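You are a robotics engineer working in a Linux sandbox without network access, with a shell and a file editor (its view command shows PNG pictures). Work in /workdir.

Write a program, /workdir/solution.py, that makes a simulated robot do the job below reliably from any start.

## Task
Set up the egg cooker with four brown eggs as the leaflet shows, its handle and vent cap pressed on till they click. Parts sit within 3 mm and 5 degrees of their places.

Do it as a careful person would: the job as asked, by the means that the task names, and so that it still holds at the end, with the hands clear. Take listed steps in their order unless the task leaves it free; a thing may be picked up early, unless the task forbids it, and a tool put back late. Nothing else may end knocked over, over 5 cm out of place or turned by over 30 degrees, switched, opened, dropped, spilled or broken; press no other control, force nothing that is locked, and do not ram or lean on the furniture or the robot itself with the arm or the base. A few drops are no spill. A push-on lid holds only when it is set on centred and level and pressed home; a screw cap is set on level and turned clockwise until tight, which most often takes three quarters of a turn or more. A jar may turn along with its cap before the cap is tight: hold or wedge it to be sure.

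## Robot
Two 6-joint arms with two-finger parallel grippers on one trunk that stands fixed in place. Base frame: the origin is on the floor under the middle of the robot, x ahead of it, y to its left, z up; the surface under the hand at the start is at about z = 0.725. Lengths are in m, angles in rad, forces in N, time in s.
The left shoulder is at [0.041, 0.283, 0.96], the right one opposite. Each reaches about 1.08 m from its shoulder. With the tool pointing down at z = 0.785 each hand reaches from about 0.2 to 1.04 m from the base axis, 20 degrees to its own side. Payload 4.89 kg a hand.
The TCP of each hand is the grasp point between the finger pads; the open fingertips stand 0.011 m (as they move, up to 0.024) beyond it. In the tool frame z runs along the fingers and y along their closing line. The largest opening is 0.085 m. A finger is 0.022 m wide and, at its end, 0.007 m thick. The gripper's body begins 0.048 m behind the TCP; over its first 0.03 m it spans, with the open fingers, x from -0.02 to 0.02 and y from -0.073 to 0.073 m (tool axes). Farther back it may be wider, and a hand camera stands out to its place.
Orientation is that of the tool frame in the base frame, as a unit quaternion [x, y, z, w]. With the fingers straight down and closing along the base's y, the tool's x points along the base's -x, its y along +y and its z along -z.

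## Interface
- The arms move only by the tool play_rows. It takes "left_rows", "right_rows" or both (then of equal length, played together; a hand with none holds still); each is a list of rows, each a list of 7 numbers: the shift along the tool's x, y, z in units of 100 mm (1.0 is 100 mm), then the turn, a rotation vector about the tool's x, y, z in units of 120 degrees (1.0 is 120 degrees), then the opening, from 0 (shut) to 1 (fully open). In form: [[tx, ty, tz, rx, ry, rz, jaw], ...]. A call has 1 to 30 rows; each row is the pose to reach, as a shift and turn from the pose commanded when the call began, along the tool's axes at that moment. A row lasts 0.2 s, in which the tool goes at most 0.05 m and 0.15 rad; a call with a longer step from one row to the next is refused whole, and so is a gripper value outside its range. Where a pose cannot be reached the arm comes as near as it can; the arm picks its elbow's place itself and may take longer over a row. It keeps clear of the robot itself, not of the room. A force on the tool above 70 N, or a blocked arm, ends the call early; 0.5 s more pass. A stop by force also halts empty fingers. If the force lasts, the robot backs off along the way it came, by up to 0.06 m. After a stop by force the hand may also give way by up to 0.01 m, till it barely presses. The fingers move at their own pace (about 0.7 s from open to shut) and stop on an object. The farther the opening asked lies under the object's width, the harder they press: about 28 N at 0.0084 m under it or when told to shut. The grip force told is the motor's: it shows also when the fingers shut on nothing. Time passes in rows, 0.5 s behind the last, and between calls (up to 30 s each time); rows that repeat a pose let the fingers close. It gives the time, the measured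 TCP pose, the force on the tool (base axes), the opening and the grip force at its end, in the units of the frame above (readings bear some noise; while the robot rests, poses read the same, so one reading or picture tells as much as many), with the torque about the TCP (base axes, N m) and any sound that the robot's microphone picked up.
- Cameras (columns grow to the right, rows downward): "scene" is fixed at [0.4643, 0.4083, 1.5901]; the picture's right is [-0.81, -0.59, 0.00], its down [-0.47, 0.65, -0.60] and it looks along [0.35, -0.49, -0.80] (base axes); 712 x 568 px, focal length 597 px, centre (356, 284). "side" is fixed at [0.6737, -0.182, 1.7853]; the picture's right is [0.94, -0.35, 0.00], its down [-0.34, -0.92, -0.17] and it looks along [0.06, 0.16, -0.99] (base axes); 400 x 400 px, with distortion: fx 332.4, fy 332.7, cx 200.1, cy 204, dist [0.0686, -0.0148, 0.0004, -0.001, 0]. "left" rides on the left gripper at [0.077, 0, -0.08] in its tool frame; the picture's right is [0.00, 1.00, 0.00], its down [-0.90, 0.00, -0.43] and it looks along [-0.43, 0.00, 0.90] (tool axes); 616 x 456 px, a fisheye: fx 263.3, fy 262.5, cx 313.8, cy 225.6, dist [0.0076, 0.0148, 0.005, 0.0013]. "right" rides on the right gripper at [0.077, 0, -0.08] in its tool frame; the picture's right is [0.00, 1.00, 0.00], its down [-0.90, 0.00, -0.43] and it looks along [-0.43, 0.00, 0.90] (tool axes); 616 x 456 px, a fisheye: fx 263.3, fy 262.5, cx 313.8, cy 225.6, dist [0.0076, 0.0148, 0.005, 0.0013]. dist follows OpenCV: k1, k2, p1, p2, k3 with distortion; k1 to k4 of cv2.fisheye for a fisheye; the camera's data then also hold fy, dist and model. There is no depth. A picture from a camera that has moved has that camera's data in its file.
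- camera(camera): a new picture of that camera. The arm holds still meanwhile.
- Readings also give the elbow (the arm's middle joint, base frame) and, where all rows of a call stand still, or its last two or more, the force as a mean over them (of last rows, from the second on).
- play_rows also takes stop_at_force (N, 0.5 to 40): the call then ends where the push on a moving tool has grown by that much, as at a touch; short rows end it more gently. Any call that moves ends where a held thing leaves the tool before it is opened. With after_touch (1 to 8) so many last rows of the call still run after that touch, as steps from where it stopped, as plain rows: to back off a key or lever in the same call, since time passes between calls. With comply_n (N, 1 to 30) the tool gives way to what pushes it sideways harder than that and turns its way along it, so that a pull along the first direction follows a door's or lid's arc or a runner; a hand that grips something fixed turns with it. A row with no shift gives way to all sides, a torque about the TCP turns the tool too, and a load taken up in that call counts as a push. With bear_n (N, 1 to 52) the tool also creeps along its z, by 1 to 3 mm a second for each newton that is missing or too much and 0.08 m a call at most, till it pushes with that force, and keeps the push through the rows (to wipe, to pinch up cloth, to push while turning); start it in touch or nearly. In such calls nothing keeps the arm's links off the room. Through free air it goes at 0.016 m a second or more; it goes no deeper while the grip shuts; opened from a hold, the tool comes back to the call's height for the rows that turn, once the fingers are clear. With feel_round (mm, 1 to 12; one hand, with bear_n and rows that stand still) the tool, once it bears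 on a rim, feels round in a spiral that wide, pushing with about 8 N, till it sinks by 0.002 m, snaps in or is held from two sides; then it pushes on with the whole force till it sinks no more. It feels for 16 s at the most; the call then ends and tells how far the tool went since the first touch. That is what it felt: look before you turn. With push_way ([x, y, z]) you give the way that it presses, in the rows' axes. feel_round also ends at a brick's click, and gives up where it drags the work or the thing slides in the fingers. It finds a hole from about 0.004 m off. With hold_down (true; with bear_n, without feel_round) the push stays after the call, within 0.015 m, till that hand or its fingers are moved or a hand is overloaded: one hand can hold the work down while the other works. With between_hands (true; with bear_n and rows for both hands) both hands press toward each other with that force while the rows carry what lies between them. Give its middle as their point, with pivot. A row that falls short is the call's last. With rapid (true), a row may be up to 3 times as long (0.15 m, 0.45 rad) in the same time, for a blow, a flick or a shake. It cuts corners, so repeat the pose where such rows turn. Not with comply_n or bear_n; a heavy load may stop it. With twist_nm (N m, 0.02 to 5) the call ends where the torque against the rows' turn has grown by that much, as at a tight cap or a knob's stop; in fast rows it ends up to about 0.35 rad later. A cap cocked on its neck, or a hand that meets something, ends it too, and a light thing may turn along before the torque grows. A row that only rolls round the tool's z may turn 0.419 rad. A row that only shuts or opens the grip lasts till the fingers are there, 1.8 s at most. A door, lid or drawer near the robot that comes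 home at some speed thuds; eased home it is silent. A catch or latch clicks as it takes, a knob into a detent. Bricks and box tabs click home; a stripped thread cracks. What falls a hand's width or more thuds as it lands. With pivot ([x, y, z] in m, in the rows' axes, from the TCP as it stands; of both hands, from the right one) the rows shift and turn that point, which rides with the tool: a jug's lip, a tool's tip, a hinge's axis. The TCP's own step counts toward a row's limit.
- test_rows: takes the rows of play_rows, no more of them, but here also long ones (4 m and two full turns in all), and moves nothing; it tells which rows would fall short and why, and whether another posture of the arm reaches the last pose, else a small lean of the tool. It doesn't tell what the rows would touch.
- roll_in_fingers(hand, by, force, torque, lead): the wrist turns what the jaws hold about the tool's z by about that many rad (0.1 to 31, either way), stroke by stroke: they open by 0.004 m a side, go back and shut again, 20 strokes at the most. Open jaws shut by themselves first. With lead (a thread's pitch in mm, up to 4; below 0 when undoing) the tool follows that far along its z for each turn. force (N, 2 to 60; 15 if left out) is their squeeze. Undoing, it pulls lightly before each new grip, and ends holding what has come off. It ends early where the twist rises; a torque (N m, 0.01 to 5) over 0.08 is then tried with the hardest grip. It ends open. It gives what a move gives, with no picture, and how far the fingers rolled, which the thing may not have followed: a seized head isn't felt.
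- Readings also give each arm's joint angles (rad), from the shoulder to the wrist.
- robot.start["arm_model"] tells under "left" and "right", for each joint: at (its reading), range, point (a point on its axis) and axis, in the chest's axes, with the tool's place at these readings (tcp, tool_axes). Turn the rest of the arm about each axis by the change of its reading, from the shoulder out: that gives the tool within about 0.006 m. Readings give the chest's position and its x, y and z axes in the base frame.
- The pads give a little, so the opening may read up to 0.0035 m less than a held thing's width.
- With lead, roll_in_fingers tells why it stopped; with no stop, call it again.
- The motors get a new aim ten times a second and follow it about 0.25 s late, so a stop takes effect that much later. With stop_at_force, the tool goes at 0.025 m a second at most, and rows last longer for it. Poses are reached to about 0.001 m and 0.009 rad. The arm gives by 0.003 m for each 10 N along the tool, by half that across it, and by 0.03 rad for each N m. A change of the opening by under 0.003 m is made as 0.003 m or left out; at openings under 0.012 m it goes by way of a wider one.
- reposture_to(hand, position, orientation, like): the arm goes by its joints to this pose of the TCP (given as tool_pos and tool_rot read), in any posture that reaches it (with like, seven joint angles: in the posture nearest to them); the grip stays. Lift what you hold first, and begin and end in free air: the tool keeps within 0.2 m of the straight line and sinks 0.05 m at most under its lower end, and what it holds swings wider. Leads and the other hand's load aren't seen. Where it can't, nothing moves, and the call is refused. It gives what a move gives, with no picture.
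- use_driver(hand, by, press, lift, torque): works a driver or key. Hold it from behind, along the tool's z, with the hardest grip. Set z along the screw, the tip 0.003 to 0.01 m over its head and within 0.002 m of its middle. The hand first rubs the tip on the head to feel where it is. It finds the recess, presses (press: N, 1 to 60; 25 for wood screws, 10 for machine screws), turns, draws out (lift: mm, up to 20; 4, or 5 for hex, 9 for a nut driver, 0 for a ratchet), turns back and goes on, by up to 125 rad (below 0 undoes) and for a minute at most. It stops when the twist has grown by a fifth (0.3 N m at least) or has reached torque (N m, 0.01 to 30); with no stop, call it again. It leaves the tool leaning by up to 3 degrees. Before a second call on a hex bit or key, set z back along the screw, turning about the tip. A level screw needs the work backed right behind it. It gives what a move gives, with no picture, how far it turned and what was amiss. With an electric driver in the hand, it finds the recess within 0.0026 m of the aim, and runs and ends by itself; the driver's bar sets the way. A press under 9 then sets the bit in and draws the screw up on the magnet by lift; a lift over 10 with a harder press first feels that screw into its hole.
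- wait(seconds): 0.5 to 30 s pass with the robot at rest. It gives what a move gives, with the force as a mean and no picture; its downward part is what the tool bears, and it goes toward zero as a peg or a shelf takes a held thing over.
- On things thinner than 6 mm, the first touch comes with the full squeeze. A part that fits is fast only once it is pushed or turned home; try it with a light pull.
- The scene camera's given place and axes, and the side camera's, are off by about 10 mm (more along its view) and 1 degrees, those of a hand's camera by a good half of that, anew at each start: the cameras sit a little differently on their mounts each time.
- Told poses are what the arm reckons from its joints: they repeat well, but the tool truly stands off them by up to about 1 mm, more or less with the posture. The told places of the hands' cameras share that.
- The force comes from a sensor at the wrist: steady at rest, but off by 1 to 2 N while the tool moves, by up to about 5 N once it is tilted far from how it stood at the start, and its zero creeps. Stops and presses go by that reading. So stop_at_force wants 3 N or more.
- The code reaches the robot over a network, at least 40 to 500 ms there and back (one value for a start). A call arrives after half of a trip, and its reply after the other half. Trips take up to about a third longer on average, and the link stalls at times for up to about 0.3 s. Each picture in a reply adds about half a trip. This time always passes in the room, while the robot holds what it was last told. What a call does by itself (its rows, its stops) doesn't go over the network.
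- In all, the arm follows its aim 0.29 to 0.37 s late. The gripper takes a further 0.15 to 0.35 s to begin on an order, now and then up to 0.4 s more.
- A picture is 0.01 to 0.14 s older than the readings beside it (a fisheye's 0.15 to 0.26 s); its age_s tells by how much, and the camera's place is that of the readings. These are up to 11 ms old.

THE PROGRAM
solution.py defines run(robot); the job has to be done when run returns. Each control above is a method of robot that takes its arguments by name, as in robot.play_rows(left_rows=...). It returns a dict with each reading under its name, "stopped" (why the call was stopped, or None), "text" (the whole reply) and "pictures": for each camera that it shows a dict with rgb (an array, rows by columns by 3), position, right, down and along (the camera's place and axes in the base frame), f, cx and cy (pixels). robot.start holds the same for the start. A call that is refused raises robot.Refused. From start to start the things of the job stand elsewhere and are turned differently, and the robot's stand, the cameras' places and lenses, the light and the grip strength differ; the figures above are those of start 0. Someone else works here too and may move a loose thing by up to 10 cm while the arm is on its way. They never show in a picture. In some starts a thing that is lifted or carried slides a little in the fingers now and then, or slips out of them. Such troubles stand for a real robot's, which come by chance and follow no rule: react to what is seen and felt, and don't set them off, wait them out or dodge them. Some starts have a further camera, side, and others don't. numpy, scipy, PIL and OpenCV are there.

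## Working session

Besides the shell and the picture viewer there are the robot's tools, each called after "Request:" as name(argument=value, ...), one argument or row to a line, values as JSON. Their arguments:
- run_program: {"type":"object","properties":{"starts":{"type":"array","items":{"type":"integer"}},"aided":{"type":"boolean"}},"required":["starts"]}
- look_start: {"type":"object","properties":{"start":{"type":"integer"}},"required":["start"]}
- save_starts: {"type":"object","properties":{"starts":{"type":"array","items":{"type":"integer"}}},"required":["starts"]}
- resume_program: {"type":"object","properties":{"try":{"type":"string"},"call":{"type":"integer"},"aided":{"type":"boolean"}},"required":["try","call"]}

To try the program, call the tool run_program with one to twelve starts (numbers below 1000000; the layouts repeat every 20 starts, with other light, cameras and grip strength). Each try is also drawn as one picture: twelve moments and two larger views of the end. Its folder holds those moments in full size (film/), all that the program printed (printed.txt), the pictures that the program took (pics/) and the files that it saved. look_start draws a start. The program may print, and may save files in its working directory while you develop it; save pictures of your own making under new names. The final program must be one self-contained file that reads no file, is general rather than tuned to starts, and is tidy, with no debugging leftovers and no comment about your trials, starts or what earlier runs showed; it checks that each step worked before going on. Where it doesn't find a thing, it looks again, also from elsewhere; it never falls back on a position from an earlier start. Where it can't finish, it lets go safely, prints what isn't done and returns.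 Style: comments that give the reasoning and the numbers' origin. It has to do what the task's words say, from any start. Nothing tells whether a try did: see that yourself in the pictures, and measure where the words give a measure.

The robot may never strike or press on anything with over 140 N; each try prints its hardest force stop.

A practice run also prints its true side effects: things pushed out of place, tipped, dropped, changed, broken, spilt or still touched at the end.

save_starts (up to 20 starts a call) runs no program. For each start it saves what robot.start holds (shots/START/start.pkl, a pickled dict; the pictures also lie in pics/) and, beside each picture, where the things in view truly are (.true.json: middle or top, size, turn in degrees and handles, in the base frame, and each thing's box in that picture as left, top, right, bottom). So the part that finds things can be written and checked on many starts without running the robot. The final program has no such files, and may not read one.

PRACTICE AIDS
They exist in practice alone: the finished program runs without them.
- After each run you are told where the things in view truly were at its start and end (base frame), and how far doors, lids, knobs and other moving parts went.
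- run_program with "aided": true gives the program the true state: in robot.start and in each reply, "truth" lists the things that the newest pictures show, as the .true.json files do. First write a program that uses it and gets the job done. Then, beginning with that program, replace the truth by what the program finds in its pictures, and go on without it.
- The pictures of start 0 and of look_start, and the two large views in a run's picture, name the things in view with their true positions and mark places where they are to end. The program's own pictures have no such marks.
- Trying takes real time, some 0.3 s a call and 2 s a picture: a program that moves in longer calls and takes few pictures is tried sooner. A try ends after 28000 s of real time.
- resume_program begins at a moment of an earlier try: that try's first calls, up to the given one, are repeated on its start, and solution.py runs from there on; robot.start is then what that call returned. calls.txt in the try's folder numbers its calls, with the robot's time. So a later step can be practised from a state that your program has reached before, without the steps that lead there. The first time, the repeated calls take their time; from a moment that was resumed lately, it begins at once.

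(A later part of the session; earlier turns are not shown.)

```bash
cd /workdir && cat src/c_hand.py && cat zdev.py zdrop.py
```

```text
# ---------------------------------------------------------------- hands

class Setback(Exception):
    """An attempt went wrong. The step starts again by looking at how things stand."""


class Unfinished(Exception):
    """The job can't be taken further."""


def pointing_down(yaw=0.0, lean=0.0):
    """Tool turn with the fingers down. Lean swings them towards the azimuth `yaw`; the camera is on the other side."""
    return turn(UP * yaw) @ turn([0, -lean, 0]) @ np.diag([-1.0, 1, -1])


def tool_yaw(R):
    return wrap(bearing(R[:, 1]) - np.pi / 2)


def hand_spheres(tool, opening):
    """Middles and radii of spheres that enclose fingers, gripper, camera and wrist."""
    half, tip = opening / 2 / MM, finger_reach(opening) / MM
    spheres = [(0, side * y, z, r) for side in (1, -1) for y, z, r in
               ((half + 3, tip - 9, 10), (half + 6, tip - 28, 13), (half + 19, tip - 48, 15), (45, -66, 26))]
    spheres = np.array(spheres + [(77, 0, -80, 22), (0, 0, -85, 42), (0, 0, -145, 50), (0, 0, -215, 75)]) * MM
    return tool(spheres[:, :3]), spheres[:, 3]


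@dataclass
class Load:
    """What a hand holds."""
    part: 'Part'
    held: Pose  # in the tool frame
    gap: float
    home: Pose  # where it was taken from

    @property
    def lean(self):
        """The lean that the hand needs to stand the part upright; pi if the fingers hold it by its ends."""
        x, y, z = self.held.axis
        return float(np.arctan2(-x, -z)) if abs(y) < 0.4 else np.pi

    @property
    def can_stand(self):
        """Leaning farther than this, the wrist would meet the table."""
        return -30 * DEG < self.lean < 66 * DEG


class Hand:
    """One arm with its gripper and camera, commanded in poses of the base frame."""

    FULL_OPENING = 85 * MM

    def __init__(self, robot, side):
        self.robot, self.side = robot, side
        self.read(robot.start)
        self.aim, self.opening, self.load = self.tool, self.FULL_OPENING, None
        picture = robot.start['pictures'][side]
        self.told_mount = self.mount = self.tool.inverse() @ Pose(picture['position'], camera_axes(picture))
        self.calibrated = self.clicked = False
        chest = Pose(robot.start['chest position'], np.array(robot.start['chest axes']).T)
        self.shoulder = chest(robot.start['arm_model'][side]['point'][0])

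    def read(self, reply):
        side = self.side
        self.tool = Pose(reply[side + '_tool_pos'], Rotation.from_quat(reply[side + '_tool_rot']).as_matrix())
        self.gap, self.force = reply[side + '_finger_gap'], np.array(reply[side + '_ft_force'])

    def call(self, control, **arguments):
        """One call of the robot. A click may come with any reply, so each is listened to."""
        try:
            reply = control(**arguments)
        except self.robot.Refused as refusal:
            raise Setback(f'the robot refused a call ({refusal})') from refusal
        heard = ' '.join(line for line in reply['text'].splitlines() if line.startswith('heard'))
        self.clicked = (self.clicked or 'snap' in heard or 'click' in heard) and 'pop' not in heard
        return reply

    @property
    def yaw(self):
        return tool_yaw(self.aim.R)

    @property
    def carried(self):
        """The held part's pose in the base frame."""
        return self.tool @ self.load.held

    def within_reach(self, point, radius=0.87):
        """The point, drawn in towards the shoulder if need be. Fingers down, the arm reaches 0.885 m at z = 0.97."""
        shrink = min(1.0, radius / apart(point, self.shoulder))
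        return np.r_[self.shoulder[:2] + (np.array(point[:2]) - self.shoulder[:2]) * shrink, point[2]]

    def rows_to(self, goal, step):
        """Rows along the straight way from the commanded pose to goal, within the limits of 50 mm and 0.15 rad."""
        way = self.aim.inverse() @ goal
        twist = Rotation.from_matrix(way.R).as_rotvec()
        count = int(np.ceil(max(1e-6, np.linalg.norm(way.p) / step, np.linalg.norm(twist) / 0.14)))
        whole = np.r_[way.p / 0.1, twist / (120 * DEG)]
        jaw = min(self.opening / self.FULL_OPENING, 1.0)
        return [[*map(float, whole * k / count), jaw] for k in range(1, count + 1)]

    def halfway(self, goal):
        """The wrist can't turn through the back, so a big turn goes by way of this upright pose."""
        return Pose(self.within_reach(self.aim.p), pointing_down((self.yaw + tool_yaw(goal.R)) / 2))

    def can_reach(self, *goals):
        rows = [self.rows_to(goal, 4.0)[-1] for goal in (self.halfway(goals[0]), *goals)]
        return 'every row is in reach' in self.call(self.robot.test_rows, **{self.side + '_rows': rows})['text']

    def play(self, rows, **options):
        """Plays rows and keeps track of the commanded pose. True if the call was stopped early."""
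        reply = self.call(self.robot.play_rows, **{self.side + '_rows': rows}, **options)
        self.read(reply)
        last = np.array(rows[-1])
        self.aim = self.aim @ Pose(last[:3] * 0.1, turn(last[3:6] * 120 * DEG))
        stopped = bool(reply['stopped'])
        # After a stop, a press or a pose out of reach, the robot goes on from where it is. Otherwise the
        # reading is the commanded pose give or take 0.5 mm, and taking in a third of the difference ends any drift.
        error = np.r_[self.tool.p - self.aim.p, Rotation.from_matrix(self.tool.R @ self.aim.R.T).as_rotvec()]
        lost_track = stopped or 'bear_n' in options or np.linalg.norm(error[:3]) > 3 * MM
        self.aim = self.aim.moved(error * (1 if lost_track else 1 / 3), self.aim.p)
        if self.load and ('left the tool' in reply['text'] or self.gap < self.load.gap - 2.8 * MM):
            name, self.load = self.load.part.name, None
            raise Setback(f'the {name} slipped out of the fingers')
        return stopped

    def move(self, point=None, R=None, opening=None, step=0.04, guard=None):
        """Goes straight to a pose and lets the arm settle. With a guard (N), True if a touch ended the move."""
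        goal = Pose(self.aim.p if point is None else point, self.aim.R if R is None else R)
        if abs(tool_yaw(goal.R) - self.yaw) > 2:
            between = self.halfway(goal)
            self.move(between.p, between.R)
        self.opening = self.opening if opening is None else opening
        options = {'stop_at_force': guard} if guard else {}
        while True:
            rows = self.rows_to(goal, step)
            # One more row at the goal: the arm lags by 0.37 s, and a picture may be 0.26 s old.
            if self.play((rows + rows[-1:])[:30], **options):
                if guard:
                    return True
                raise Setback('the hand met something on its way')
            if len(rows) < 30:
                return False

    def rise(self, height, **options):
        if height > self.aim.p[2] + MM:
            self.move([*self.aim.p[:2], height], **options)

    def press(self, force):
        """Bears straight down with a force, then rests where the tool got to."""
        self.play(self.rows_to(self.aim, 1.0) * 5, bear_n=force, push_way=[*map(float, -UP @ self.aim.R)])
        # The commanded pose is left half a millimetre too deep for each newton of the push.
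        rest, self.aim = self.aim, self.aim.shifted(-0.5 * MM * force * UP)
        self.move(rest.p)

    def set_fingers(self, opening):
        self.opening = opening
        self.play(self.rows_to(self.aim, 1.0))

    def let_go(self, opening):
        self.load = None
        self.set_fingers(opening)

    def look(self):
        picture = self.call(self.robot.camera, camera=self.side)['pictures'][self.side]
        # The camera's axes are told with one more digit than the tool's quaternion.
        tool = Pose(self.tool.p, camera_axes(picture) @ self.told_mount.R.T)
        return View(picture, tool, self.mount, self.gap, self.calibrated)


# ======== development shim: logs only; the truth is never used for control
import pickle as _pk, traceback as _tb, time as _tm
_T=open('trace.txt','w'); _LOG=[]; _S={'truth':None,'t':0}
_N={'egg':'brown egg','base':'egg cooker base','handle':'rack handle','cap':'steam vent cap','lid':'dome lid','rack':'egg rack'}
def _P(*a): print(f"{_S['t']:6.1f}",*a,file=_T); _T.flush()
def _f(v,n=1): return '['+' '.join(f'{x:.{n}f}' for x in np.ravel(v))+']'
def _ps(p): return 'None' if p is None else f'{_f(p.p*1e3)} lean{_f(p.axis[:2]/DEG)} yaw {p.yaw/DEG:.1f}' if p.tilt<0.3 else f'{_f(p.p*1e3)} tilt {p.tilt/DEG:.1f} to {bearing(p.axis)/DEG:.1f}'
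def _tr(name,p):
    if not _S['truth'] or p is None: return ''
    T=[t for t in _S['truth'] if t['name']==_N[name]]
    if not T: return ''
    t=min(T,key=lambda t:np.linalg.norm(np.array(t['centre'])-p.p)); h={'egg':57.2,'base':64,'handle':68,'cap':24,'lid':106,'rack':24}[name]*MM/2
    return f"| err{_f((p.at(h)-t['centre'])*1e3)} ttilt {t['tilt']} tyaw {t['yaw']+90:.0f}"
_print=print
def print(*a,**k):
    if 'file' not in k: _P('PRINT',*a)
    _print(*a,**k)
class _Rob:
    def __init__(s,r): s.r=r; s.start=r.start; s.Refused=r.Refused; s.n=0
    def __getattr__(s,n):
        def f(**k):
            rep=getattr(s.r,n)(**k); s.n+=1
            if rep.get('truth'): _S['truth']=rep['truth']
            _S['t']=rep.get('time',_S['t']); _S['n']=s.n; _S['text']=rep['text']
            return rep
        return f
def _wrap(o,n,after,before=None):
    f=o[n] if isinstance(o,dict) else o.__dict__[n]; st=isinstance(f,staticmethod); f=f.__func__ if st else f
    def g(*a,**k):
        if before: before(*a,**k)
        try: r=f(*a,**k)
        except Setback:
            if n=='play': after('SLIP',*a,**k)
            raise
        after(r,*a,**k); return r
    if isinstance(o,dict): o[n]=g
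    else: setattr(o,n,staticmethod(g) if st else g)
def _look(v,h):
    v.n=len(_LOG); _LOG.append(dict(tag=_S.get('tag',''),side=h.side,pic=v.picture,p=v.tool.p,R=v.tool.R,mount=(h.mount.p,h.mount.R),truth=_S['truth'],gap=h.gap)); _P(f'  look #{v.n} call {_S["n"]}',h.side,_f(v.tool.p*1e3),f'yaw {h.yaw/DEG:.0f}')
_wrap(Hand,'look',_look)
def _pl(h,rows,**o): _S['aim']=h.aim@Pose(np.array(rows[-1][:3])*0.1)
def _play(r,h,rows,**o):
    x=[l[:110] for l in _S['text'].split('\n') if l.startswith('heard') or 'feel' in l or 'felt' in l or 'out of reach' in l]
    _P('    play',h.side[0],len(rows),_f(h.tool.p*1e3),'e',_f((h.tool.p-_S['aim'].p)*1e3),'F',_f(h.force),f'gap {h.gap*1e3:.1f}',o or '',r if r=='SLIP' else 'STOP' if r else '',x or '')
_wrap(Hand,'play',_play,_pl)
G=globals()
_wrap(G,'fit_outline',lambda r,v,s,g,*a,**k:_S.get('quiet') or _P('    fit',s.name,[w.n for w in v],f'sup {r.support:.2f} seen {r.seen:.2f}',_ps(r.pose),_tr(s.name,r.pose)))
def _q(*a,**k): _S['quiet']=True
def _sf(r,part,v,p,o): _S['quiet']=False; _P('  FALLEN',part.name,[w.n for w in v],r and (f'sup {r.support:.2f} close {r.closeness:.2f} '+_ps(r.pose)+_tr(part.name,r.pose)))
_wrap(G,'see_fallen',_sf,_q)
def _fc(r,j,v,part): _S['quiet']=False; _P('  FCAND',v.n,*[_f(p.at(part.middle)[:2]*1e3,0) for p in r[:5]])
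_wrap(Job,'fallen_candidates',_fc,_q)
_wrap(G,'clear_spots',lambda r,v,m:_P('  SPOT',v.n,_f(r[:3,:2]*1e3,0)))
_wrap(Job,"survey",lambda r,j,h:_P("  SPOTS",len(r),_f(np.array(r)[:4,:2]*1e3,0)))
_wrap(Hand,'can_reach',lambda r,h,*g:r or _P('    noreach',_f(g[-1].p*1e3,0),f'yaw {tool_yaw(g[-1].R)/DEG:.0f} lean {180-g[-1].tilt/DEG:.0f}'))
_wrap(Job,'close_in',lambda r,j,h,part,pose,R:_P('  GRIPPED',part.name,f'lean {h.load.lean/DEG:.0f}'),lambda j,h,part,pose,R:_P('  CLOSE_IN',part.name,f'yaw {tool_yaw(R)/DEG:.0f} lean {180-Pose(UP,R).tilt/DEG:.0f}',f'clear {j.clearance(part.grasp(pose,R).tool,part.grasp(pose,R).opening)*1e3:.0f}'))
_wrap(G,'fit_dots',lambda r,v,m,s:_P('    dots',v.n,m and len(m[1]),_ps(r),_tr('rack' if m and m[1][0,2]<0.01 else 'cap',r)))
_wrap(G,'scan',lambda r,v,s,*a:_S.get('quiet') or _P('    scan',s.name,v.n,*[f'{_f(p.p[:2]*1e3,0)}{c:.2f}' for p,c in r[:5]]))
_wrap(G,'calibrate',lambda r,v,m,k:_P('  calib',r and (_f((r[0].p-m.p)*1e3),_ps(r[1]),_tr('rack',r[1]))))
_wrap(G,'button_azimuth',lambda r,v,b:_P('  button',r and f'{wrap(r-np.pi)/DEG:.1f}',_tr('base',b)))
_wrap(Job,'check_hold',lambda r,j,h:_P('  HOLD',h.load.part.name,_ps(h.load.held),_tr(h.load.part.name,h.carried)))
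_wrap(Job,'see_egg',lambda r,j,h,k:_P('  EGG',k,r and f'tilt {r.tilt/DEG:.1f}',_tr('egg',r)))
_wrap(Job,'lid_is_down',lambda r,j,h:_P('  LID',r))
_wrap(Job,'rack_errors',lambda r,j,h:_P('  RACKERR',_f(np.array(r)/[MM,MM,DEG,DEG])))
def _st(n):
    def b(j,*a): _S['tag']=n; _P('STEP',n,a,'call',_S.get('n'))
    return b
for _n in ('put_rack','put_handle','put_egg','true_up_rack','put_lid','put_cap'): _wrap(Job,_n,lambda *a:None,_st(_n))
_run=run
def run(robot):
    try: _run(_Rob(robot))
    except Exception: _P('CRASH',_tb.format_exc()); _print(_tb.format_exc()[-600:])
    finally:
        _P('END cpu',round(_tm.process_time()),'calls',_S.get('n'))
        for e in _LOG: e['pic']=dict(e['pic'],rgb=cv2.imencode('.png',e['pic']['rgb'])[1] if _KEEP else None)
        _pk.dump(_LOG,open('log.pkl','wb'))
_KEEP=False

# ======== experiment: let a part fall on purpose, to try the ways back
_sd=Job.set_down; _done=set()
def _sd2(j,h,target,refresh):
    n=h.load.part.name
    g=np.random.default_rng(int(abs(j.left.robot.start['left_tool_pos'][0]*1e4+j.left.robot.start['right_tool_pos'][1]*1e5))+len(n)+7*ord(n[0]))
    if n in _DROP and n not in _done and (n!='egg' or len(j.filled)>=int(g.integers(0,4))):
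        _done.add(n); p=h.aim.p; way=(j.base.p-p)*[1,1,0]; L=np.linalg.norm(way)
        if n in ('rack','lid'):
            q=p+way*g.uniform(0.15,0.6) if n=='lid' else p+way*g.uniform(0.35,0.95); h.move(q,step=0.03)
        else:
            q=p+unit(way)*g.uniform(0.25,1)*(L-0.13)+[g.uniform(-0.01,0.03),0,0]
            if n=='egg': q[2]-=0.03
            h.move(q,pointing_down(g.uniform(-1.5,1.5),g.uniform(-0.5,0.5)),step=0.03)
        _P('DROP',n,_f(q*1e3,0))
        h.let_go(h.load.part.opening); h.move(R=pointing_down())
        raise Setback('dropped on purpose')
    return _sd(j,h,target,refresh)
Job.set_down=_sd2
_DROP=('handle','egg')
```

```bash
cd /workdir && cat src/a_view.py
```

```text
"""Sets up the egg cooker in the leaflet's order: rack, handle, four eggs, lid, vent cap.

The fits leave 1 to 1.5 mm of play, so all is found with the hands' cameras, from close by. Each camera is first
calibrated on the rack's pattern of steam holes. The other parts are round: they are found by fitting a model's
outline to the edges in the pictures, and that also tells how they lie in the fingers.

The left hand takes the rack and the eggs, the right hand the handle, the lid and the cap. A part is lowered till
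it touches, and the height of the touch tells whether it went in; handle and cap are then pressed till they click.
Things may be moved or slip at any time, so each step checks its result and, if need be, starts over with a new look.
"""
from contextlib import suppress
from dataclasses import dataclass, replace
from functools import partial
from itertools import product

import cv2
import numpy as np
from scipy import ndimage
from scipy.optimize import least_squares
from scipy.spatial.transform import Rotation

MM = 1e-3
DEG = np.pi / 180
UP = np.array([0.0, 0.0, 1.0])


# ---------------------------------------------------------------- geometry

def unit(v):
    return v / np.maximum(np.linalg.norm(v, axis=-1, keepdims=True), 1e-12)


def turn(rotvec):
    return Rotation.from_rotvec(rotvec).as_matrix()


def heading(azimuth):
    return np.array([np.cos(azimuth), np.sin(azimuth), 0.0])


def wrap(angle, period=2 * np.pi):
    return (angle + period / 2) % period - period / 2


def swing(a, b):
    """The shortest turn that takes direction a to direction b."""
    normal = np.cross(a, b)
    return turn(unit(normal) * np.arctan2(np.linalg.norm(normal), a @ b))


def bearing(v):
    return float(np.arctan2(v[1], v[0]))


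def apart(p, q):
    """Distance of two points as seen from above."""
    return float(np.hypot(p[0] - q[0], p[1] - q[1]))


class Pose:
    """Place and turn of a frame. A part's frame has its origin at the foot of its axis."""

    def __init__(self, p, R=np.eye(3)):
        self.p, self.R = np.array(p, float), np.array(R, float)

    def __call__(self, points):
        return np.asarray(points) @ self.R.T + self.p

    def __matmul__(self, other):
        return Pose(self(other.p), self.R @ other.R)

    def inverse(self):
        return Pose(-self.p @ self.R, self.R.T)

    def at(self, height):
        return self.p + height * self.axis

    def shifted(self, shift):
        return Pose(self.p + shift, self.R)

    def moved(self, step, pivot):
        """Shifted by step[:3] and turned by the rotation vector step[3:] about pivot."""
        R = turn(step[3:])
        return Pose(pivot + R @ (self.p - pivot) + step[:3], R @ self.R)

    @property
    def axis(self):
        return self.R[:, 2]

    @property
    def tilt(self):
        return float(np.arccos(np.clip(self.R[2, 2], -1, 1)))

    @property
    def yaw(self):
        return bearing(self.R[:, 0])


# ---------------------------------------------------------------- pictures

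def camera_axes(picture):
    """The camera's told axes as the columns of a proper rotation."""
    told = np.array([picture['right'], picture['down'], picture['along']], float)
    return Rotation.from_matrix(told.T).as_matrix()


def finger_reach(gap):
    """How far the fingertips stand beyond the TCP at an opening (measured by touching the table)."""
    return np.interp(gap / MM, [0, 17, 32, 43, 52, 65, 85], [24, 24, 23.3, 22, 20.7, 17.7, 11]) * MM


def sample(image, uv):
    """Bilinear lookup of an image at an array of pixel places."""
    flat = uv.reshape(-1, 2).astype(np.float32)
    width = 4096  # cv2.remap takes no more than 32767 rows or columns
    grid = np.zeros((-(-len(flat) // width) * width, 2), np.float32)
    grid[:len(flat)] = flat
    out = cv2.remap(image, grid.reshape(-1, width, 2), None, cv2.INTER_LINEAR, borderMode=cv2.BORDER_REPLICATE)
    return out.reshape(len(grid), -1)[:len(flat)].reshape(uv.shape[:-1] + image.shape[2:])


class View:
    """A picture of a hand's fisheye camera, with the pose and opening that the tool had."""

    def __init__(self, picture, tool, mount, gap, calibrated=True):
        self.picture, self.tool, self.gap, self.calibrated = picture, tool, gap, calibrated
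        self.camera = tool @ mount
        # In logarithms a step across an edge hardly depends on exposure or colour cast;
        # the 16 keeps the grain of dark places from blowing up.
        self.log = np.log(cv2.GaussianBlur(picture['rgb'].astype(np.float32), (0, 0), 0.6) + 16)

    def project(self, points, camera=None):
        camera, pic = camera or self.camera, self.picture
        q = (points - camera.p) @ camera.R
        radius = np.maximum(np.hypot(q[..., 0], q[..., 1]), 1e-12)
        angle = np.arctan2(radius, q[..., 2])
        k, a2 = pic['dist'], angle * angle
        scale = angle * (1 + a2 * (k[0] + a2 * (k[1] + a2 * (k[2] + a2 * k[3])))) / radius
        return np.stack([pic['cx'] + pic['f'] * q[..., 0] * scale, pic['cy'] + pic['fy'] * q[..., 1] * scale], -1)

    def in_frame(self, uv):
        """True where a pixel lies inside the picture and inside the fisheye's image circle."""
        rows, columns = self.log.shape[:2]
        off_centre = np.hypot(uv[..., 0] - self.picture['cx'], uv[..., 1] - self.picture['cy'])
        return (uv[..., 1] > 4) & (uv[..., 1] < rows - 5) & (off_centre < columns / 2 - 14)

    def behind_gripper(self, points):
        """True where the line of sight to a point passes through the fingers or the gripper's body."""
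        to_tool = self.tool.inverse()
        eye = to_tool(self.camera.p)
        ray = to_tool(points) - eye
        ray = np.where(np.abs(ray) < 1e-9, 1e-9, ray)
        half, tip = self.gap / 2, finger_reach(self.gap)
        # Boxes round pad, finger and body: sizes from the task's text, with 1 to 2 mm to spare.
        boxes = [((-0.0125, half - 0.001, tip - 0.045), (0.0125, half + 0.012, tip + 0.001)),
                 ((-0.020, half - 0.003, tip - 0.075), (0.020, half + 0.022, tip - 0.030)),
                 ((-0.022, half, tip - 0.090), (0.022, 0.075, tip - 0.050)),
                 ((-0.022, 0.0, -0.15), (0.022, 0.075, -0.046))]
        hidden = np.zeros(ray.shape[:-1], bool)
        for low, high in boxes:
            for mirror in (np.array([1, 1, 1]), np.array([1, -1, 1])):
                a, b = (low * mirror - eye) / ray, (high * mirror - eye) / ray
                enter, leave = np.minimum(a, b).max(-1), np.maximum(a, b).min(-1)
                hidden |= (enter < leave) & (enter < 1) & (leave > 0)
        return hidden

    def sees(self, points):
        return self.in_frame(self.project(points)) & ~self.behind_gripper(points)

    def clear_map(self, every):
        """1 at every so-manieth pixel that shows the room rather than the gripper or the black border."""
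        pic = self.picture
        v, u = np.mgrid[:self.log.shape[0]:every, :self.log.shape[1]:every]
        x, y = (u - pic['cx']) / pic['f'], (v - pic['cy']) / pic['fy']
        angle = np.hypot(x, y)  # near enough for a mask: the distortion is under 3 %
        rays = np.stack([x * np.sinc(angle / np.pi), y * np.sinc(angle / np.pi), np.cos(angle)], -1)
        return cv2.erode(self.sees(self.camera(rays)).astype(np.float32), np.ones((3, 3)))


# ---------------------------------------------------------------- dots

# The rack's plate has four rows of dark steam holes, the cap's top a ring of twelve; measured in pictures.
DOT_HEIGHT = 4.3 * MM
DOTS = np.array([r * MM * heading(k * np.pi / 2) + DOT_HEIGHT * UP for k in range(4) for r in (20, 44, 54, 64)])
VENT_RING, VENT_HEIGHT = 7 * MM, 24.4 * MM


def greenness(log):
    return log[..., 1] - 0.8 * log[..., 0] - 0.2 * log[..., 2]


def dark_spots(view, plane, half, radius, on_green):
    """Round dark spots of that radius within a square of a plane, as complex numbers in that plane."""
    pitch = radius / 4.4
    ticks = np.arange(-half, half, pitch)
    grid = plane(np.stack([*np.meshgrid(ticks, ticks), np.zeros((len(ticks),) * 2)], -1))
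    flat = sample(view.log, view.project(grid))
    green = np.ascontiguousarray(flat[..., 1])
    # Difference of Gaussians matched to the spots' radius of 4.4 cells.
    dark = cv2.GaussianBlur(green, (0, 0), 4.5) - cv2.GaussianBlur(green, (0, 0), 2.5)
    peaks = (dark == ndimage.maximum_filter(dark, 9)) & (dark > 0.035)
    if on_green:
        peaks &= cv2.GaussianBlur(greenness(flat), (0, 0), 7) > 0.03  # the rack reads 0.1 to 0.25, wood about -0.15
    peaks[:2] = peaks[-2:] = peaks[:, :2] = peaks[:, -2:] = False
    spots = []
    for row, column in zip(*np.nonzero(peaks)):
        d = dark[row - 2:row + 3:2, column - 2:column + 3:2].astype(float)
        mixed = (d[0, 0] + d[2, 2] - d[0, 2] - d[2, 0]) / 4
        curve = np.array([[d[1, 0] + d[1, 2] - 2 * d[1, 1], mixed], [mixed, d[0, 1] + d[2, 1] - 2 * d[1, 1]]])
        sharp, blunt = np.linalg.eigvalsh(curve)
        if blunt < sharp / 2.2 < 0 and view.sees(grid[row, column]):
            dx, dy = -np.linalg.solve(curve, [d[1, 2] - d[1, 0], d[2, 1] - d[0, 1]]) * pitch
            spots.append(complex(ticks[column] + dx, ticks[row] + dy))
    return np.array(spots)


def match_dots(view, guess, reach, least):
    """Finds the rack's dots with its middle within reach of guess.

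    Gives the rack's rough pose, the matched model dots and their pixels, or None if under `least` match.
    """
    plane = Pose(guess.at(DOT_HEIGHT), guess.R)
    spots = dark_spots(view, plane, reach + 0.075, 2.2 * MM, on_green=True)
    if len(spots) < least:
        return None
    model = DOTS[:, 0] + 1j * DOTS[:, 1]
    # Trial placings spot = a * dot + b: the guess itself, and any two spots taken as neighbours in a row.
    trials = [(1 + 0j, 0j)]
    for s in spots:
        for t in spots:
            for inner, outer in ((44, 64), (44, 54), (54, 64), (20, 44)):
                a = (t - s) / ((outer - inner) * MM)
                if 0.86 < abs(a) < 1.16:
                    a *= 1j ** -round(np.angle(a) / (np.pi / 2))
                    trials.append((a, s - (t - s) * inner / (outer - inner)))
    best = None
    for a, b in trials:
        for tolerance in (4 * MM, 3 * MM, 2 * MM):
            distance = np.abs((a * model + b)[:, None] - spots)
            hit = distance.min(1) < tolerance
            found = spots[distance.argmin(1)[hit]]
            if hit.sum() < 3:
                break
            a, b = np.polyfit(model[hit], found, 1)
        else:
            score = hit.sum() - np.abs(a * model[hit] + b - found).mean() / MM
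            if hit.sum() >= least and abs(b) < reach and 0.86 < abs(a) < 1.16 and (best is None or score > best[0]):
                best = score, a, b, hit, found
    if best is None:
        return None
    _, a, b, hit, found = best
    pixels = view.project(plane(np.stack([found.real, found.imag, 0 * found.real], -1)))
    return guess @ Pose([b.real, b.imag, 0], turn(UP * np.angle(a))), DOTS[hit], pixels


def match_vents(view, guess):
    """Like match_dots, for the ring of twelve vents on the cap's top; guess has to be good to about 2 mm."""
    plane = Pose(guess.at(VENT_HEIGHT), guess.R)
    spots = dark_spots(view, plane, 2 * VENT_RING, 0.9 * MM, on_green=False)  # in bright light the top comes out white
    middle = 0j
    for tolerance in (3 * MM, 1.2 * MM):
        spots = spots[np.abs(np.abs(spots - middle) - VENT_RING) < tolerance]
        if len(spots) < 8:
            return None
        terms = np.c_[2 * spots.real, 2 * spots.imag, np.ones(len(spots))]  # of a circle's equation
        middle = complex(*np.linalg.lstsq(terms, np.abs(spots) ** 2, rcond=None)[0][:2])
    phase = np.angle(np.sum((spots - middle) ** 12)) / 12
    angles = np.round((np.angle(spots - middle) - phase) / (np.pi / 6)) * np.pi / 6 + phase
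    vents = np.array([VENT_RING * heading(angle) + VENT_HEIGHT * UP for angle in angles])
    pixels = view.project(plane(np.stack([spots.real, spots.imag, 0 * spots.real], -1)))
    return guess @ Pose([middle.real, middle.imag, 0]), vents, pixels


def fit_dots(view, match, spread):
    """A part's pose from matched dots; spread holds the prior's six deviations (shifts, then turns)."""
    if match is None:
        return None
    rough, dots, pixels = match
    pivot = rough.at(dots[0, 2])

    def misfit(x):
        pose = rough.moved(x * spread, pivot)
        return np.r_[(view.project(pose(dots)) - pixels).ravel() / 0.25, x]  # 0.25 px: noise of a dot's middle

    x = least_squares(misfit, np.zeros(6), loss='soft_l1').x
    return rough.moved(x * spread, pivot) if np.median(np.abs(misfit(x)[:-6])) < 3 else None


def calibrate(views, mount, rack):
    """The camera's true mount, from views of the resting rack that were taken with different turns of the hand.

    Turning the hand about its axis doesn't tell the camera's height; that follows from the rack's known height.
    Gives the mount and the rack's pose, or None if the views don't agree (as when the rack was moved meanwhile).
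    """
    matches = [match_dots(view, rack, 0.04, 8) for view in views]
    if any(match is None for match in matches):
        return None
    spread = np.r_[[6 * MM] * 3, [0.7 * DEG] * 3, 0.05, 0.05, 0.2 * MM, 0.1 * DEG, 0.1 * DEG, 0.3]

    def unpack(x):
        return mount.moved((x * spread)[:6], mount.p), rack.moved((x * spread)[6:], rack.p)

    def misfit(x):
        trial_mount, trial_rack = unpack(x)
        errors = [view.project(trial_rack(dots), view.tool @ trial_mount) - pixels
                  for view, (_, dots, pixels) in zip(views, matches)]
        return np.r_[np.concatenate(errors).ravel() / 0.3, x]

    x = least_squares(misfit, np.zeros(12), loss='soft_l1').x
    return unpack(x) if np.percentile(np.abs(misfit(x)[:-12]), 80) < 4 else None
```

```bash
cd /workdir && cat src/b_shape.py
```

```text
# ---------------------------------------------------------------- outlines of round parts

# Weights on the step of log(R, G, B) from just outside an outline to just inside it.
LIGHTER, DARKER = np.full(3, 1 / 3), np.full(3, -1 / 3)
GREENER, BROWNER = np.array([-1.6, 2.0, -0.4]), np.array([1.5, -1.0, -0.5])


class Piece:
    """A convex piece of a round part, from its profile: (radius, height) in mm. One pair makes a circle."""

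    def __init__(self, profile, tints=(), weight=1.0):
        self.profile = np.array(profile, float) * MM
        self.tints, self.weight = np.reshape(tints, (-1, 3)), weight
        angles = np.arange(96) * 2 * np.pi / 96
        self.surface = np.concatenate([np.c_[r * np.cos(angles), r * np.sin(angles), np.full(96, z)]
                                       for r, z in self.profile])

    def outline(self, eye, spacing):
        """Points, `spacing` rad apart as seen from eye, on the piece's outline, and its direction there."""
        ahead = unit(self.surface.mean(0) - eye)
        across = unit(np.cross(ahead, np.eye(3)[np.argmin(np.abs(ahead))]))
        q = (self.surface - eye) @ np.array([across, np.cross(ahead, across), ahead]).T
        flat = (q[:, :2] / np.maximum(q[:, 2:], 1e-3)).astype(np.float32)
        hull = cv2.convexHull(flat, returnPoints=False)[:, 0]
        ring = self.surface[np.r_[hull, hull[0]]]
        length = np.r_[0, np.cumsum(np.linalg.norm(np.diff(unit(ring - eye), axis=0), axis=1))]
        count = int(np.clip(length[-1] / spacing, 12, 240))

        def along(offset):
            s = (np.arange(count) + offset) % count * length[-1] / count
            return np.stack([np.interp(s, length, ring[:, k]) for k in range(3)], -1)

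        points = along(0)
        ray, chord = unit(points - eye), unit(along(0.3) - eye) - unit(along(-0.3) - eye)
        return points, unit(np.cross(chord, ray))


class Shape:
    """A round part: the pieces whose outlines show, and the solid (radius, height in mm) that hides things."""

    def __init__(self, name, pieces, solid, faint, opaque=True):
        self.name, self.pieces, self.opaque = name, pieces, opaque
        self.faint = faint  # a step in log colour that counts as half an edge
        solid = np.array(solid, float) * MM
        self.height, self.radius = solid[:, 1].max(), solid[:, 0].max()
        self.levels = np.linspace(solid[0, 1], self.height, 1 + int(self.height / MM))
        self.radii = np.interp(self.levels, solid[:, 1], solid[:, 0])

    def hides(self, pose, eye, points, margin):
        """True where the line of sight passes through the part, taken as a stack of discs grown by margin."""
        to_part = pose.inverse()
        eye = to_part(eye)
        ray = to_part(points) - eye
        share = (self.levels - eye[2]) / np.where(np.abs(ray[:, 2:]) < 1e-9, 1e-9, ray[:, 2:])
        radius = np.hypot(eye[0] + share * ray[:, :1], eye[1] + share * ray[:, 1:2])
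        return ((radius < self.radii + margin) & (share > 0) & (share < 0.99)).any(1)

    def distance(self, pose, points):
        """How far each point is from the part."""
        q = pose.inverse()(points)
        outside = np.maximum(np.hypot(q[:, :1], q[:, 1:2]) - self.radii, 0)
        return np.hypot(outside, q[:, 2:] - self.levels).min(1)

    def extent(self, pose, direction):
        """How far each disc of the stack reaches along a direction, counted from the base frame's origin."""
        along = pose.axis @ direction
        return pose.p @ direction + self.levels * along + self.radii * np.sqrt(max(1 - along ** 2, 0))

    def outline(self, view, pose, spacing):
        """The outline that view would show: points, outward directions, and each point's piece."""
        eye = pose.inverse()(view.camera.p)
        parts = [piece.outline(eye, spacing / view.picture['f']) for piece in self.pieces]
        points = pose(np.concatenate([part[0] for part in parts]))
        outward = np.concatenate([part[1] for part in parts]) @ pose.R.T
        index = np.concatenate([np.full(len(part[0]), k) for k, part in enumerate(parts)])
        return points, outward, index

    def contrast(self, step, index, plain):
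        """How much a step in log colour (inside less outside) looks like this part's edge.

        A step of the wrong tint counts `plain` times its size, as the background can be anything.
        """
        size = np.linalg.norm(step, axis=-1) / np.sqrt(3)
        for k, piece in enumerate(self.pieces):
            if len(piece.tints):
                mine = index == k
                size[mine] = np.maximum((step[mine] @ piece.tints.T).max(-1), plain * size[mine])
        return size


# The profiles were fitted to calibrated pictures of the parts; the overall sizes agree to about 0.2 mm.
_WALL = [(81.7, 9), (85.4, 50), (85.4, 61), (84.6, 64)]
BASE = Shape('base', [Piece(_WALL, LIGHTER), Piece([(55.7, 40.2)])], _WALL, 0.08, opaque=False)
BASE_RIM = Shape('base', [Piece(_WALL, LIGHTER)], _WALL, 0.08, opaque=False)  # the rack covers the heating plate

_ALONG = -np.cos(np.linspace(0.04, np.pi - 0.04, 40))  # from the pointed end (-1) to the blunt end (1)
_SHELL = np.c_[np.sqrt(1 - _ALONG ** 2) * np.polyval([-1.85, -0.3, 2.66, 21.21], _ALONG), 28.58 * (1 + _ALONG)]
EGG = Shape('egg', [Piece(_SHELL, BROWNER)], _SHELL, 0.06)

_PIN = [(3, 0), (4.2, 1.5), (4.2, 10.4)]
_COLLAR = [(6.9, 10.5), (6.9, 12), (4.45, 18.3)]
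_KNOB = [(4.5, 51.3), (9.46, 55.1), (9.46, 65.5), (7.6, 68)]
_CREAM = (BROWNER, LIGHTER)  # in the shade it is only browner than the board; against wood it is only lighter
HANDLE = Shape('handle', [Piece(_PIN, _CREAM, 0.6), Piece(_COLLAR, _CREAM), Piece([(4.45, 12), (4.45, 56)], _CREAM),
                          Piece(_KNOB, _CREAM), Piece([(7.6, 68)], LIGHTER)], _PIN + _COLLAR + _KNOB, 0.04)

# The lid is clear, so both faces of its 2 mm wall make an edge.
_DOME = [(79.8, 0), (79.1, 45), (78.2, 52), (77, 58), (74.6, 64.6), (71.2, 70.5), (67.1, 75.5), (60.2, 81.8),
         (52, 86.5), (42, 89.4), (30, 90.6)]
_INSIDE = [(77.8, 0), (77.1, 45), (76.2, 51.7), (75.1, 57.5), (72.8, 63.8), (69.6, 69.4), (65.7, 74.1), (59, 80.2),
           (51.2, 84.7), (41.6, 87.4), (29.8, 88.6)]
_NECK = [(12.5, 90.7), (12.5, 105.6)]
LID = Shape('lid', [Piece(_DOME), Piece(_INSIDE, (), 0.6), Piece(_NECK, (), 2), Piece([(8.1, 105.6)], DARKER, 2)],
            _DOME + _NECK, 0.03, opaque=False)

_STEM, _HEAD = [(5.5, 0), (5.5, 9.9)], [(16, 10.3), (16, 20.8), (13.1, 24)]
CAP = Shape('cap', [Piece(_HEAD, GREENER), Piece([(13.1, 24)], LIGHTER, 0.4), Piece(_STEM)], _STEM + _HEAD, 0.05)

# The rack is found by its dots; its outline serves to spot it from afar and to tell what it hides.
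RACK = Shape('rack', [Piece([(72, 0), (72, 4)], GREENER)], [(72, 0), (72, 4), (67, 4.1), (67, 24)], 0.08, opaque=False)
# One of the rack's cups, placed by the foot of the egg in it: it hides the egg's lower end.
CUP = Shape('cup', [], [(12.5, -1.4), (21.5, 18.6)], 0)


@dataclass
class Fit:
    """A part's pose, and how well the pictures bear it out."""
    pose: Pose
    seen: float = 0.0  # the share of its outline that is in sight
    support: float = 0.0  # the share of that which lies within 1 px of an edge
    closeness: float = 0.0  # the like, but graded by the miss: it tells which of two postures fits better


def edge_normals(view, points, outward):
    uv = view.project(points)
    along = view.project(points + 1e-4 * np.cross(outward, unit(points - view.camera.p))) - uv
    normal = unit(along[..., ::-1] * [1, -1])
    return uv, normal * np.sign(np.sum(normal * (view.project(points + 1e-4 * outward) - uv), -1, keepdims=True))


def find_edges(view, shape, pose, window, others):
    """For each visible point of the outline, the best edge across it within about `window` pixels."""
    points, outward, index = shape.outline(view, pose, 3)
    eye = view.camera.p
    keep = view.sees(points + 0.5 * MM * outward)
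    if shape.opaque:
        keep &= ~shape.hides(pose, eye, points, -0.6 * MM)
    for other, other_pose in others:
        keep &= ~other.hides(other_pose, eye, points, 1.5 * MM)
    points, outward, index, seen = points[keep], outward[keep], index[keep], keep.mean()
    if len(points) < 8:
        return None
    uv, normal = edge_normals(view, points, outward)
    offsets = np.arange(-np.ceil(2 * window) - 2, np.ceil(2 * window) + 2.1, 0.5)
    line = uv[:, None] + offsets[:, None] * normal[:, None]
    sideways = (normal[:, ::-1] * [1, -1])[:, None]
    colour = np.mean([np.exp(sample(view.log, line + k * sideways)) for k in (-1.5, 0, 1.5)], 0)
    offsets, inside, outside = offsets[2:-2], colour[:, :-4], colour[:, 4:]
    strength = shape.contrast(np.log(inside / outside), index, 0.25)
    # An edge is placed where the colour itself changes fastest: its logarithm would lean to the dark side.
    slope = np.linalg.norm(inside - outside, axis=-1)
    crest = (slope[:, 1:-1] >= slope[:, :-2]) & (slope[:, 1:-1] > slope[:, 2:])
    merit = (strength / (strength + shape.faint))[:, 1:-1] * crest
    best = np.argmax(merit * np.exp(-0.5 * (offsets[1:-1] / window) ** 2), 1)
    rows = np.arange(len(best))
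    a, b, c = (slope[rows, best + k] for k in range(3))
    miss = offsets[best + 1] + 0.25 * np.clip((c - a) / np.maximum(2 * b - a - c, 1e-6), -1, 1)
    slopes = np.stack([np.sum((view.project(points + 1e-4 * e) - uv) * normal, -1) for e in np.eye(3)], -1) / 1e-4
    return points, slopes, miss, merit[rows, best], index, seen


def fit_outline(views, shape, guess, spread, pivot_height=0.0, others=(), axes=np.eye(3), windows=(5, 3, 2, 1.2, 1)):
    """Moves a part from guess till its outline lies on the pictures' edges.

    spread holds the prior's deviations: three shifts and three turns along `axes`, about the point at
    pivot_height. `others` are (shape, pose) pairs that may hide the part.
    """
    pivot, x = guess.at(pivot_height), np.zeros(6)
    basis = np.kron(np.eye(2), axes) * spread
    weights = np.array([piece.weight for piece in shape.pieces])
    for window in np.repeat(windows, 2):
        step = basis @ x
        found = [find_edges(view, shape, guess.moved(step, pivot), window, others) for view in views]
        found = [edges for edges in found if edges is not None]
        if not found:
            return Fit(guess)
        points, slopes, miss, merit, index = (np.concatenate([edges[k] for edges in found]) for k in range(5))
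        J = np.c_[slopes, np.cross(points - pivot - step[:3], slopes)] @ basis
        dx = np.zeros(6)
        for _ in range(5):
            # Neighbouring points err together, so each counts as if it were good to 1 px only.
            w = weights[index] * merit ** 2 / (1 + ((miss - J @ dx) / (0.5 * window)) ** 2) ** 2
            dx = np.linalg.solve(J.T @ (w[:, None] * J) + np.eye(6), J.T @ (w * miss) - x)
        x = x + dx
    on_edge, miss = np.clip(2 * merit, 0, 1), np.abs(miss - J @ dx)
    return Fit(guess.moved(basis @ x, pivot), np.mean([edges[5] for edges in found]),
               np.average(on_edge * (miss < 1), weights=weights[index]),
               np.average(on_edge / (1 + (miss / 0.5) ** 2), weights=weights[index]))


def scan(view, shape, guess, half, count):
    """The `count` likeliest places of a part within half (x, y) of guess, at its height and turn; best first."""
    soft = cv2.GaussianBlur(view.log, (0, 0), 1.2)
    # Scaled to the step that an edge of that blur makes, from outside to inside along +u and +v.
    across, down = (cv2.Sobel(soft, -1, *order, scale=-0.4) for order in ((1, 0), (0, 1)))
    weights = np.array([piece.weight for piece in shape.pieces])
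    clear = view.clear_map(4)
    # The outline changes little within a block, so it is worked out once for each.
    pitch, cells = 2 * MM, 15
    ticks = (np.arange(cells) - cells // 2) * pitch
    shifts = np.stack([*np.meshgrid(ticks, ticks, indexing='ij'), np.zeros((cells, cells))], -1)
    blocks = [np.arange(-n, n + 1) * cells * pitch for n in np.ceil(np.array(half) / (cells * pitch) - 0.5)]
    score = np.zeros((len(blocks[0]), cells, len(blocks[1]), cells))
    for i, x in enumerate(blocks[0]):
        for j, y in enumerate(blocks[1]):
            pose = guess.shifted([x, y, 0])
            if not view.in_frame(view.project(pose.at(shape.height / 2))):
                continue
            points, outward, index = shape.outline(view, pose, 3 if shape.radius < 0.03 else 7)
            if shape.opaque:
                keep = ~shape.hides(pose, view.camera.p, points, -0.6 * MM)
                points, outward, index = points[keep], outward[keep], index[keep]
            normal = edge_normals(view, points, outward)[1][:, None, None]
            uv = view.project(points[:, None, None] + shifts)
            du, dv = sample(across, uv), sample(down, uv)
            right_way = shape.contrast(du * normal[..., :1] + dv * normal[..., 1:], index, 0.1)
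            crosswise = shape.contrast(dv * normal[..., :1] - du * normal[..., 1:], index, 0.1)
            # Grain and print have edges every way; only those that run along the outline count.
            merit = (right_way - crosswise) / (right_way + crosswise + shape.faint)
            score[i, :, j] = np.average(merit * sample(clear, uv / 4), 0, weights[index])
    score = score.reshape(len(blocks[0]) * cells, -1)
    rows, columns = np.nonzero(score == ndimage.maximum_filter(score, 9))
    peaks = sorted(zip(rows, columns), key=lambda peak: -score[peak])[:count]
    corner = np.array([blocks[0][0], blocks[1][0], 0]) + shifts[0, 0]
    return [(guess.shifted(corner + np.array([*peak, 0]) * pitch), score[peak]) for peak in peaks]
```

```bash
cd /workdir && ls runs | tail -20 && grep -n "button\|RACKERR\|fit base\|STEP\|PRINT" runs/035_start217/trace.txt | head -70
```

```text
033_start17
033_start3
033_start62
033_start73
034_start212
034_start213
034_start214
034_start215
034_start216
034_start217
034_start218
034_start219
034_start220
034_start221
034_start222
034_start223
035_start214
035_start215
035_start217
035_start219
1:   0.0 STEP put_rack (0,) call None
26:  30.0     fit base [7] sup 0.82 seen 0.94 [864.2 -13.8 724.9] lean[0.0 0.0] yaw -0.0 | err[0.2 1.2 -0.1] ttilt 0 tyaw 10
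34:  47.1     fit base [8] sup 0.96 seen 1.00 [799.9 -16.9 724.7] lean[0.0 0.0] yaw 0.0 | err[-0.1 0.1 -0.3] ttilt 0 tyaw 9
37:  49.0     fit base [9] sup 0.85 seen 0.95 [799.6 -14.1 724.8] lean[0.0 0.0] yaw -0.0 | err[-0.4 2.9 -0.2] ttilt 0 tyaw 9
38:  49.0   button 10.9 | err[-0.4 2.9 0.0] ttilt 0 tyaw 9
41:  50.7     fit base [10] sup 0.86 seen 0.93 [799.2 -14.5 724.8] lean[0.0 0.0] yaw -0.0 | err[-0.8 2.5 -0.2] ttilt 0 tyaw 9
42:  50.7   button 10.3 | err[-0.8 2.5 0.0] ttilt 0 tyaw 9
59:  69.8     fit base [13] sup 0.99 seen 0.47 [800.3 -16.2 725.1] lean[0.0 0.0] yaw 0.0 | err[0.3 0.8 0.1] ttilt 0 tyaw 9
65:  72.9     fit base [14] sup 0.98 seen 0.55 [800.5 -16.5 725.2] lean[0.0 0.0] yaw -0.0 | err[0.5 0.5 0.2] ttilt 0 tyaw 9
76:  81.7     fit base [16] sup 0.97 seen 1.00 [799.9 -17.2 724.7] lean[0.0 0.0] yaw -0.0 | err[-0.1 -0.2 -0.3] ttilt 0 tyaw 9
79:  83.9     fit base [17] sup 0.85 seen 0.95 [799.3 -14.2 724.8] lean[0.0 0.0] yaw 0.0 | err[-0.7 2.8 -0.2] ttilt 0 tyaw 9
80:  83.9   button 10.9 | err[-0.7 2.8 0.0] ttilt 0 tyaw 9
83:  85.6     fit base [18] sup 0.86 seen 0.93 [799.1 -14.3 724.9] lean[0.0 0.0] yaw -0.0 | err[-0.9 2.7 -0.1] ttilt 0 tyaw 9
84:  85.6   button 10.5 | err[-0.9 2.7 0.0] ttilt 0 tyaw 9
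85:  85.6   RACKERR [2.6 0.0 0.4 0.2]
86:  85.6 PRINT rack into the base: the rack is off its place
87:  85.6 STEP put_rack (1,) call 55
91:  87.8     fit base [19] sup 0.98 seen 1.00 [800.0 -17.3 724.8] lean[0.0 -0.0] yaw -0.0 | err[-0.0 -0.3 -0.2] ttilt 0 tyaw 9
94:  89.9     fit base [20] sup 0.86 seen 0.94 [799.5 -13.9 724.9] lean[0.0 0.0] yaw 0.0 | err[-0.5 3.1 -0.1] ttilt 0 tyaw 9
95:  89.9   button 10.9 | err[-0.5 3.1 0.0] ttilt 0 tyaw 9
98:  91.7     fit base [21] sup 0.86 seen 0.93 [799.4 -14.1 724.9] lean[0.0 0.0] yaw -0.0 | err[-0.6 2.9 -0.1] ttilt 0 tyaw 9
99:  91.7   button 10.3 | err[-0.6 2.9 0.0] ttilt 0 tyaw 9
100:  91.7   RACKERR [2.9 0.1 0.4 0.1]
117: 105.1     fit base [24] sup 0.96 seen 0.51 [800.2 -16.9 725.1] lean[0.0 0.0] yaw 0.0 | err[0.2 0.1 0.1] ttilt 0 tyaw 9
123: 107.8     fit base [25] sup 0.98 seen 0.54 [800.0 -16.8 725.2] lean[0.0 0.0] yaw 0.0 | err[0.0 0.2 0.2] ttilt 0 tyaw 9
134: 117.4     fit base [27] sup 0.98 seen 1.00 [799.7 -17.2 724.8] lean[0.0 0.0] yaw -0.0 | err[-0.3 -0.2 -0.2] ttilt 0 tyaw 9
137: 119.5     fit base [28] sup 0.85 seen 0.94 [799.6 -14.8 724.8] lean[0.0 0.0] yaw -0.0 | err[-0.4 2.2 -0.2] ttilt 0 tyaw 9
138: 119.5   button 10.7 | err[-0.4 2.2 0.0] ttilt 0 tyaw 9
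141: 121.3     fit base [29] sup 0.86 seen 0.93 [799.2 -14.3 724.8] lean[0.0 0.0] yaw -0.0 | err[-0.8 2.7 -0.2] ttilt 0 tyaw 9
142: 121.3   button 10.4 | err[-0.8 2.7 0.0] ttilt 0 tyaw 9
143: 121.3   RACKERR [2.9 0.0 0.4 0.3]
144: 121.3 PRINT rack into the base: the rack is off its place
145: 121.3 STEP put_rack (2,) call 86
149: 123.4     fit base [30] sup 0.97 seen 1.00 [800.0 -17.1 724.8] lean[0.0 -0.0] yaw -0.0 | err[-0.0 -0.1 -0.2] ttilt 0 tyaw 9
152: 125.6     fit base [31] sup 0.86 seen 0.94 [799.3 -14.2 724.8] lean[0.0 0.0] yaw 0.0 | err[-0.7 2.8 -0.2] ttilt 0 tyaw 9
153: 125.6   button 10.9 | err[-0.7 2.8 0.0] ttilt 0 tyaw 9
156: 127.3     fit base [32] sup 0.86 seen 0.93 [799.4 -14.2 724.9] lean[0.0 0.0] yaw 0.0 | err[-0.6 2.8 -0.1] ttilt 0 tyaw 9
157: 127.3   button 10.5 | err[-0.6 2.8 0.0] ttilt 0 tyaw 9
158: 127.3   RACKERR [2.9 0.1 0.3 0.3]
175: 141.2     fit base [35] sup 0.99 seen 0.53 [800.4 -16.8 725.1] lean[0.0 0.0] yaw -0.0 | err[0.4 0.2 0.1] ttilt 0 tyaw 9
181: 143.9     fit base [36] sup 0.97 seen 0.55 [800.4 -16.5 725.2] lean[0.0 0.0] yaw -0.0 | err[0.4 0.5 0.2] ttilt 0 tyaw 9
192: 153.6     fit base [38] sup 0.97 seen 1.00 [800.0 -17.2 724.8] lean[0.0 0.0] yaw -0.0 | err[0.0 -0.2 -0.2] ttilt 0 tyaw 9
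195: 155.8     fit base [39] sup 0.86 seen 0.94 [799.5 -14.4 724.8] lean[0.0 0.0] yaw -0.0 | err[-0.5 2.6 -0.2] ttilt 0 tyaw 9
196: 155.8   button 10.8 | err[-0.5 2.6 0.0] ttilt 0 tyaw 9
199: 157.5     fit base [40] sup 0.86 seen 0.93 [799.3 -14.1 724.9] lean[0.0 0.0] yaw -0.0 | err[-0.7 2.9 -0.1] ttilt 0 tyaw 9
200: 157.5   button 10.4 | err[-0.7 2.9 0.0] ttilt 0 tyaw 9
201: 157.5   RACKERR [3.2 0.2 0.3 0.1]
202: 157.5 PRINT rack into the base: the rack is off its place
203: 157.5 STEP put_rack (3,) call 117
207: 159.7     fit base [41] sup 0.98 seen 1.00 [800.2 -17.3 724.9] lean[0.0 -0.0] yaw 0.0 | err[0.2 -0.3 -0.1] ttilt 0 tyaw 9
210: 161.8     fit base [42] sup 0.85 seen 0.94 [799.3 -14.1 724.8] lean[0.0 0.0] yaw 0.0 | err[-0.7 2.9 -0.2] ttilt 0 tyaw 9
211: 161.8   button 11.0 | err[-0.7 2.9 0.0] ttilt 0 tyaw 9
214: 163.6     fit base [43] sup 0.84 seen 0.93 [799.1 -14.3 724.8] lean[0.0 0.0] yaw -0.0 | err[-0.9 2.7 -0.2] ttilt 0 tyaw 9
215: 163.6   button 10.3 | err[-0.9 2.7 0.0] ttilt 0 tyaw 9
216: 163.6   RACKERR [3.0 0.0 0.2 0.2]
233: 177.2     fit base [46] sup 0.99 seen 0.52 [800.3 -16.7 725.2] lean[0.0 0.0] yaw 0.0 | err[0.3 0.3 0.2] ttilt 0 tyaw 9
239: 179.9     fit base [47] sup 0.97 seen 0.55 [800.3 -16.7 725.2] lean[0.0 0.0] yaw -0.0 | err[0.3 0.3 0.2] ttilt 0 tyaw 9
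250: 189.7     fit base [49] sup 0.97 seen 1.00 [799.7 -17.1 724.8] lean[0.0 0.0] yaw -0.0 | err[-0.3 -0.1 -0.2] ttilt 0 tyaw 9
253: 191.9     fit base [50] sup 0.85 seen 0.95 [799.4 -13.9 724.8] lean[0.0 0.0] yaw 0.0 | err[-0.6 3.1 -0.2] ttilt 0 tyaw 9
254: 191.9   button 11.0 | err[-0.6 3.1 0.0] ttilt 0 tyaw 9
257: 193.7     fit base [51] sup 0.86 seen 0.93 [799.1 -14.1 724.9] lean[0.0 0.0] yaw -0.0 | err[-0.9 2.9 -0.1] ttilt 0 tyaw 9
258: 193.7   button 10.5 | err[-0.9 2.9 0.0] ttilt 0 tyaw 9
259: 193.7   RACKERR [2.5 0.1 0.4 0.0]
260: 193.7 STEP put_handle (0,) call 148
321: 250.7 STEP put_egg (0, 0) call 184
326: 258.0     fit base [64] sup 0.97 seen 1.00 [800.0 -17.1 724.8] lean[0.0 0.0] yaw -0.0 | err[-0.0 -0.1 -0.2] ttilt 0 tyaw 9
386: 307.9 STEP put_egg (1, 0) call 218
450: 358.3 STEP put_egg (2, 0) call 250
511: 409.0 STEP put_egg (3, 0) call 282
571: 457.3 STEP true_up_rack (0,) call 313
```

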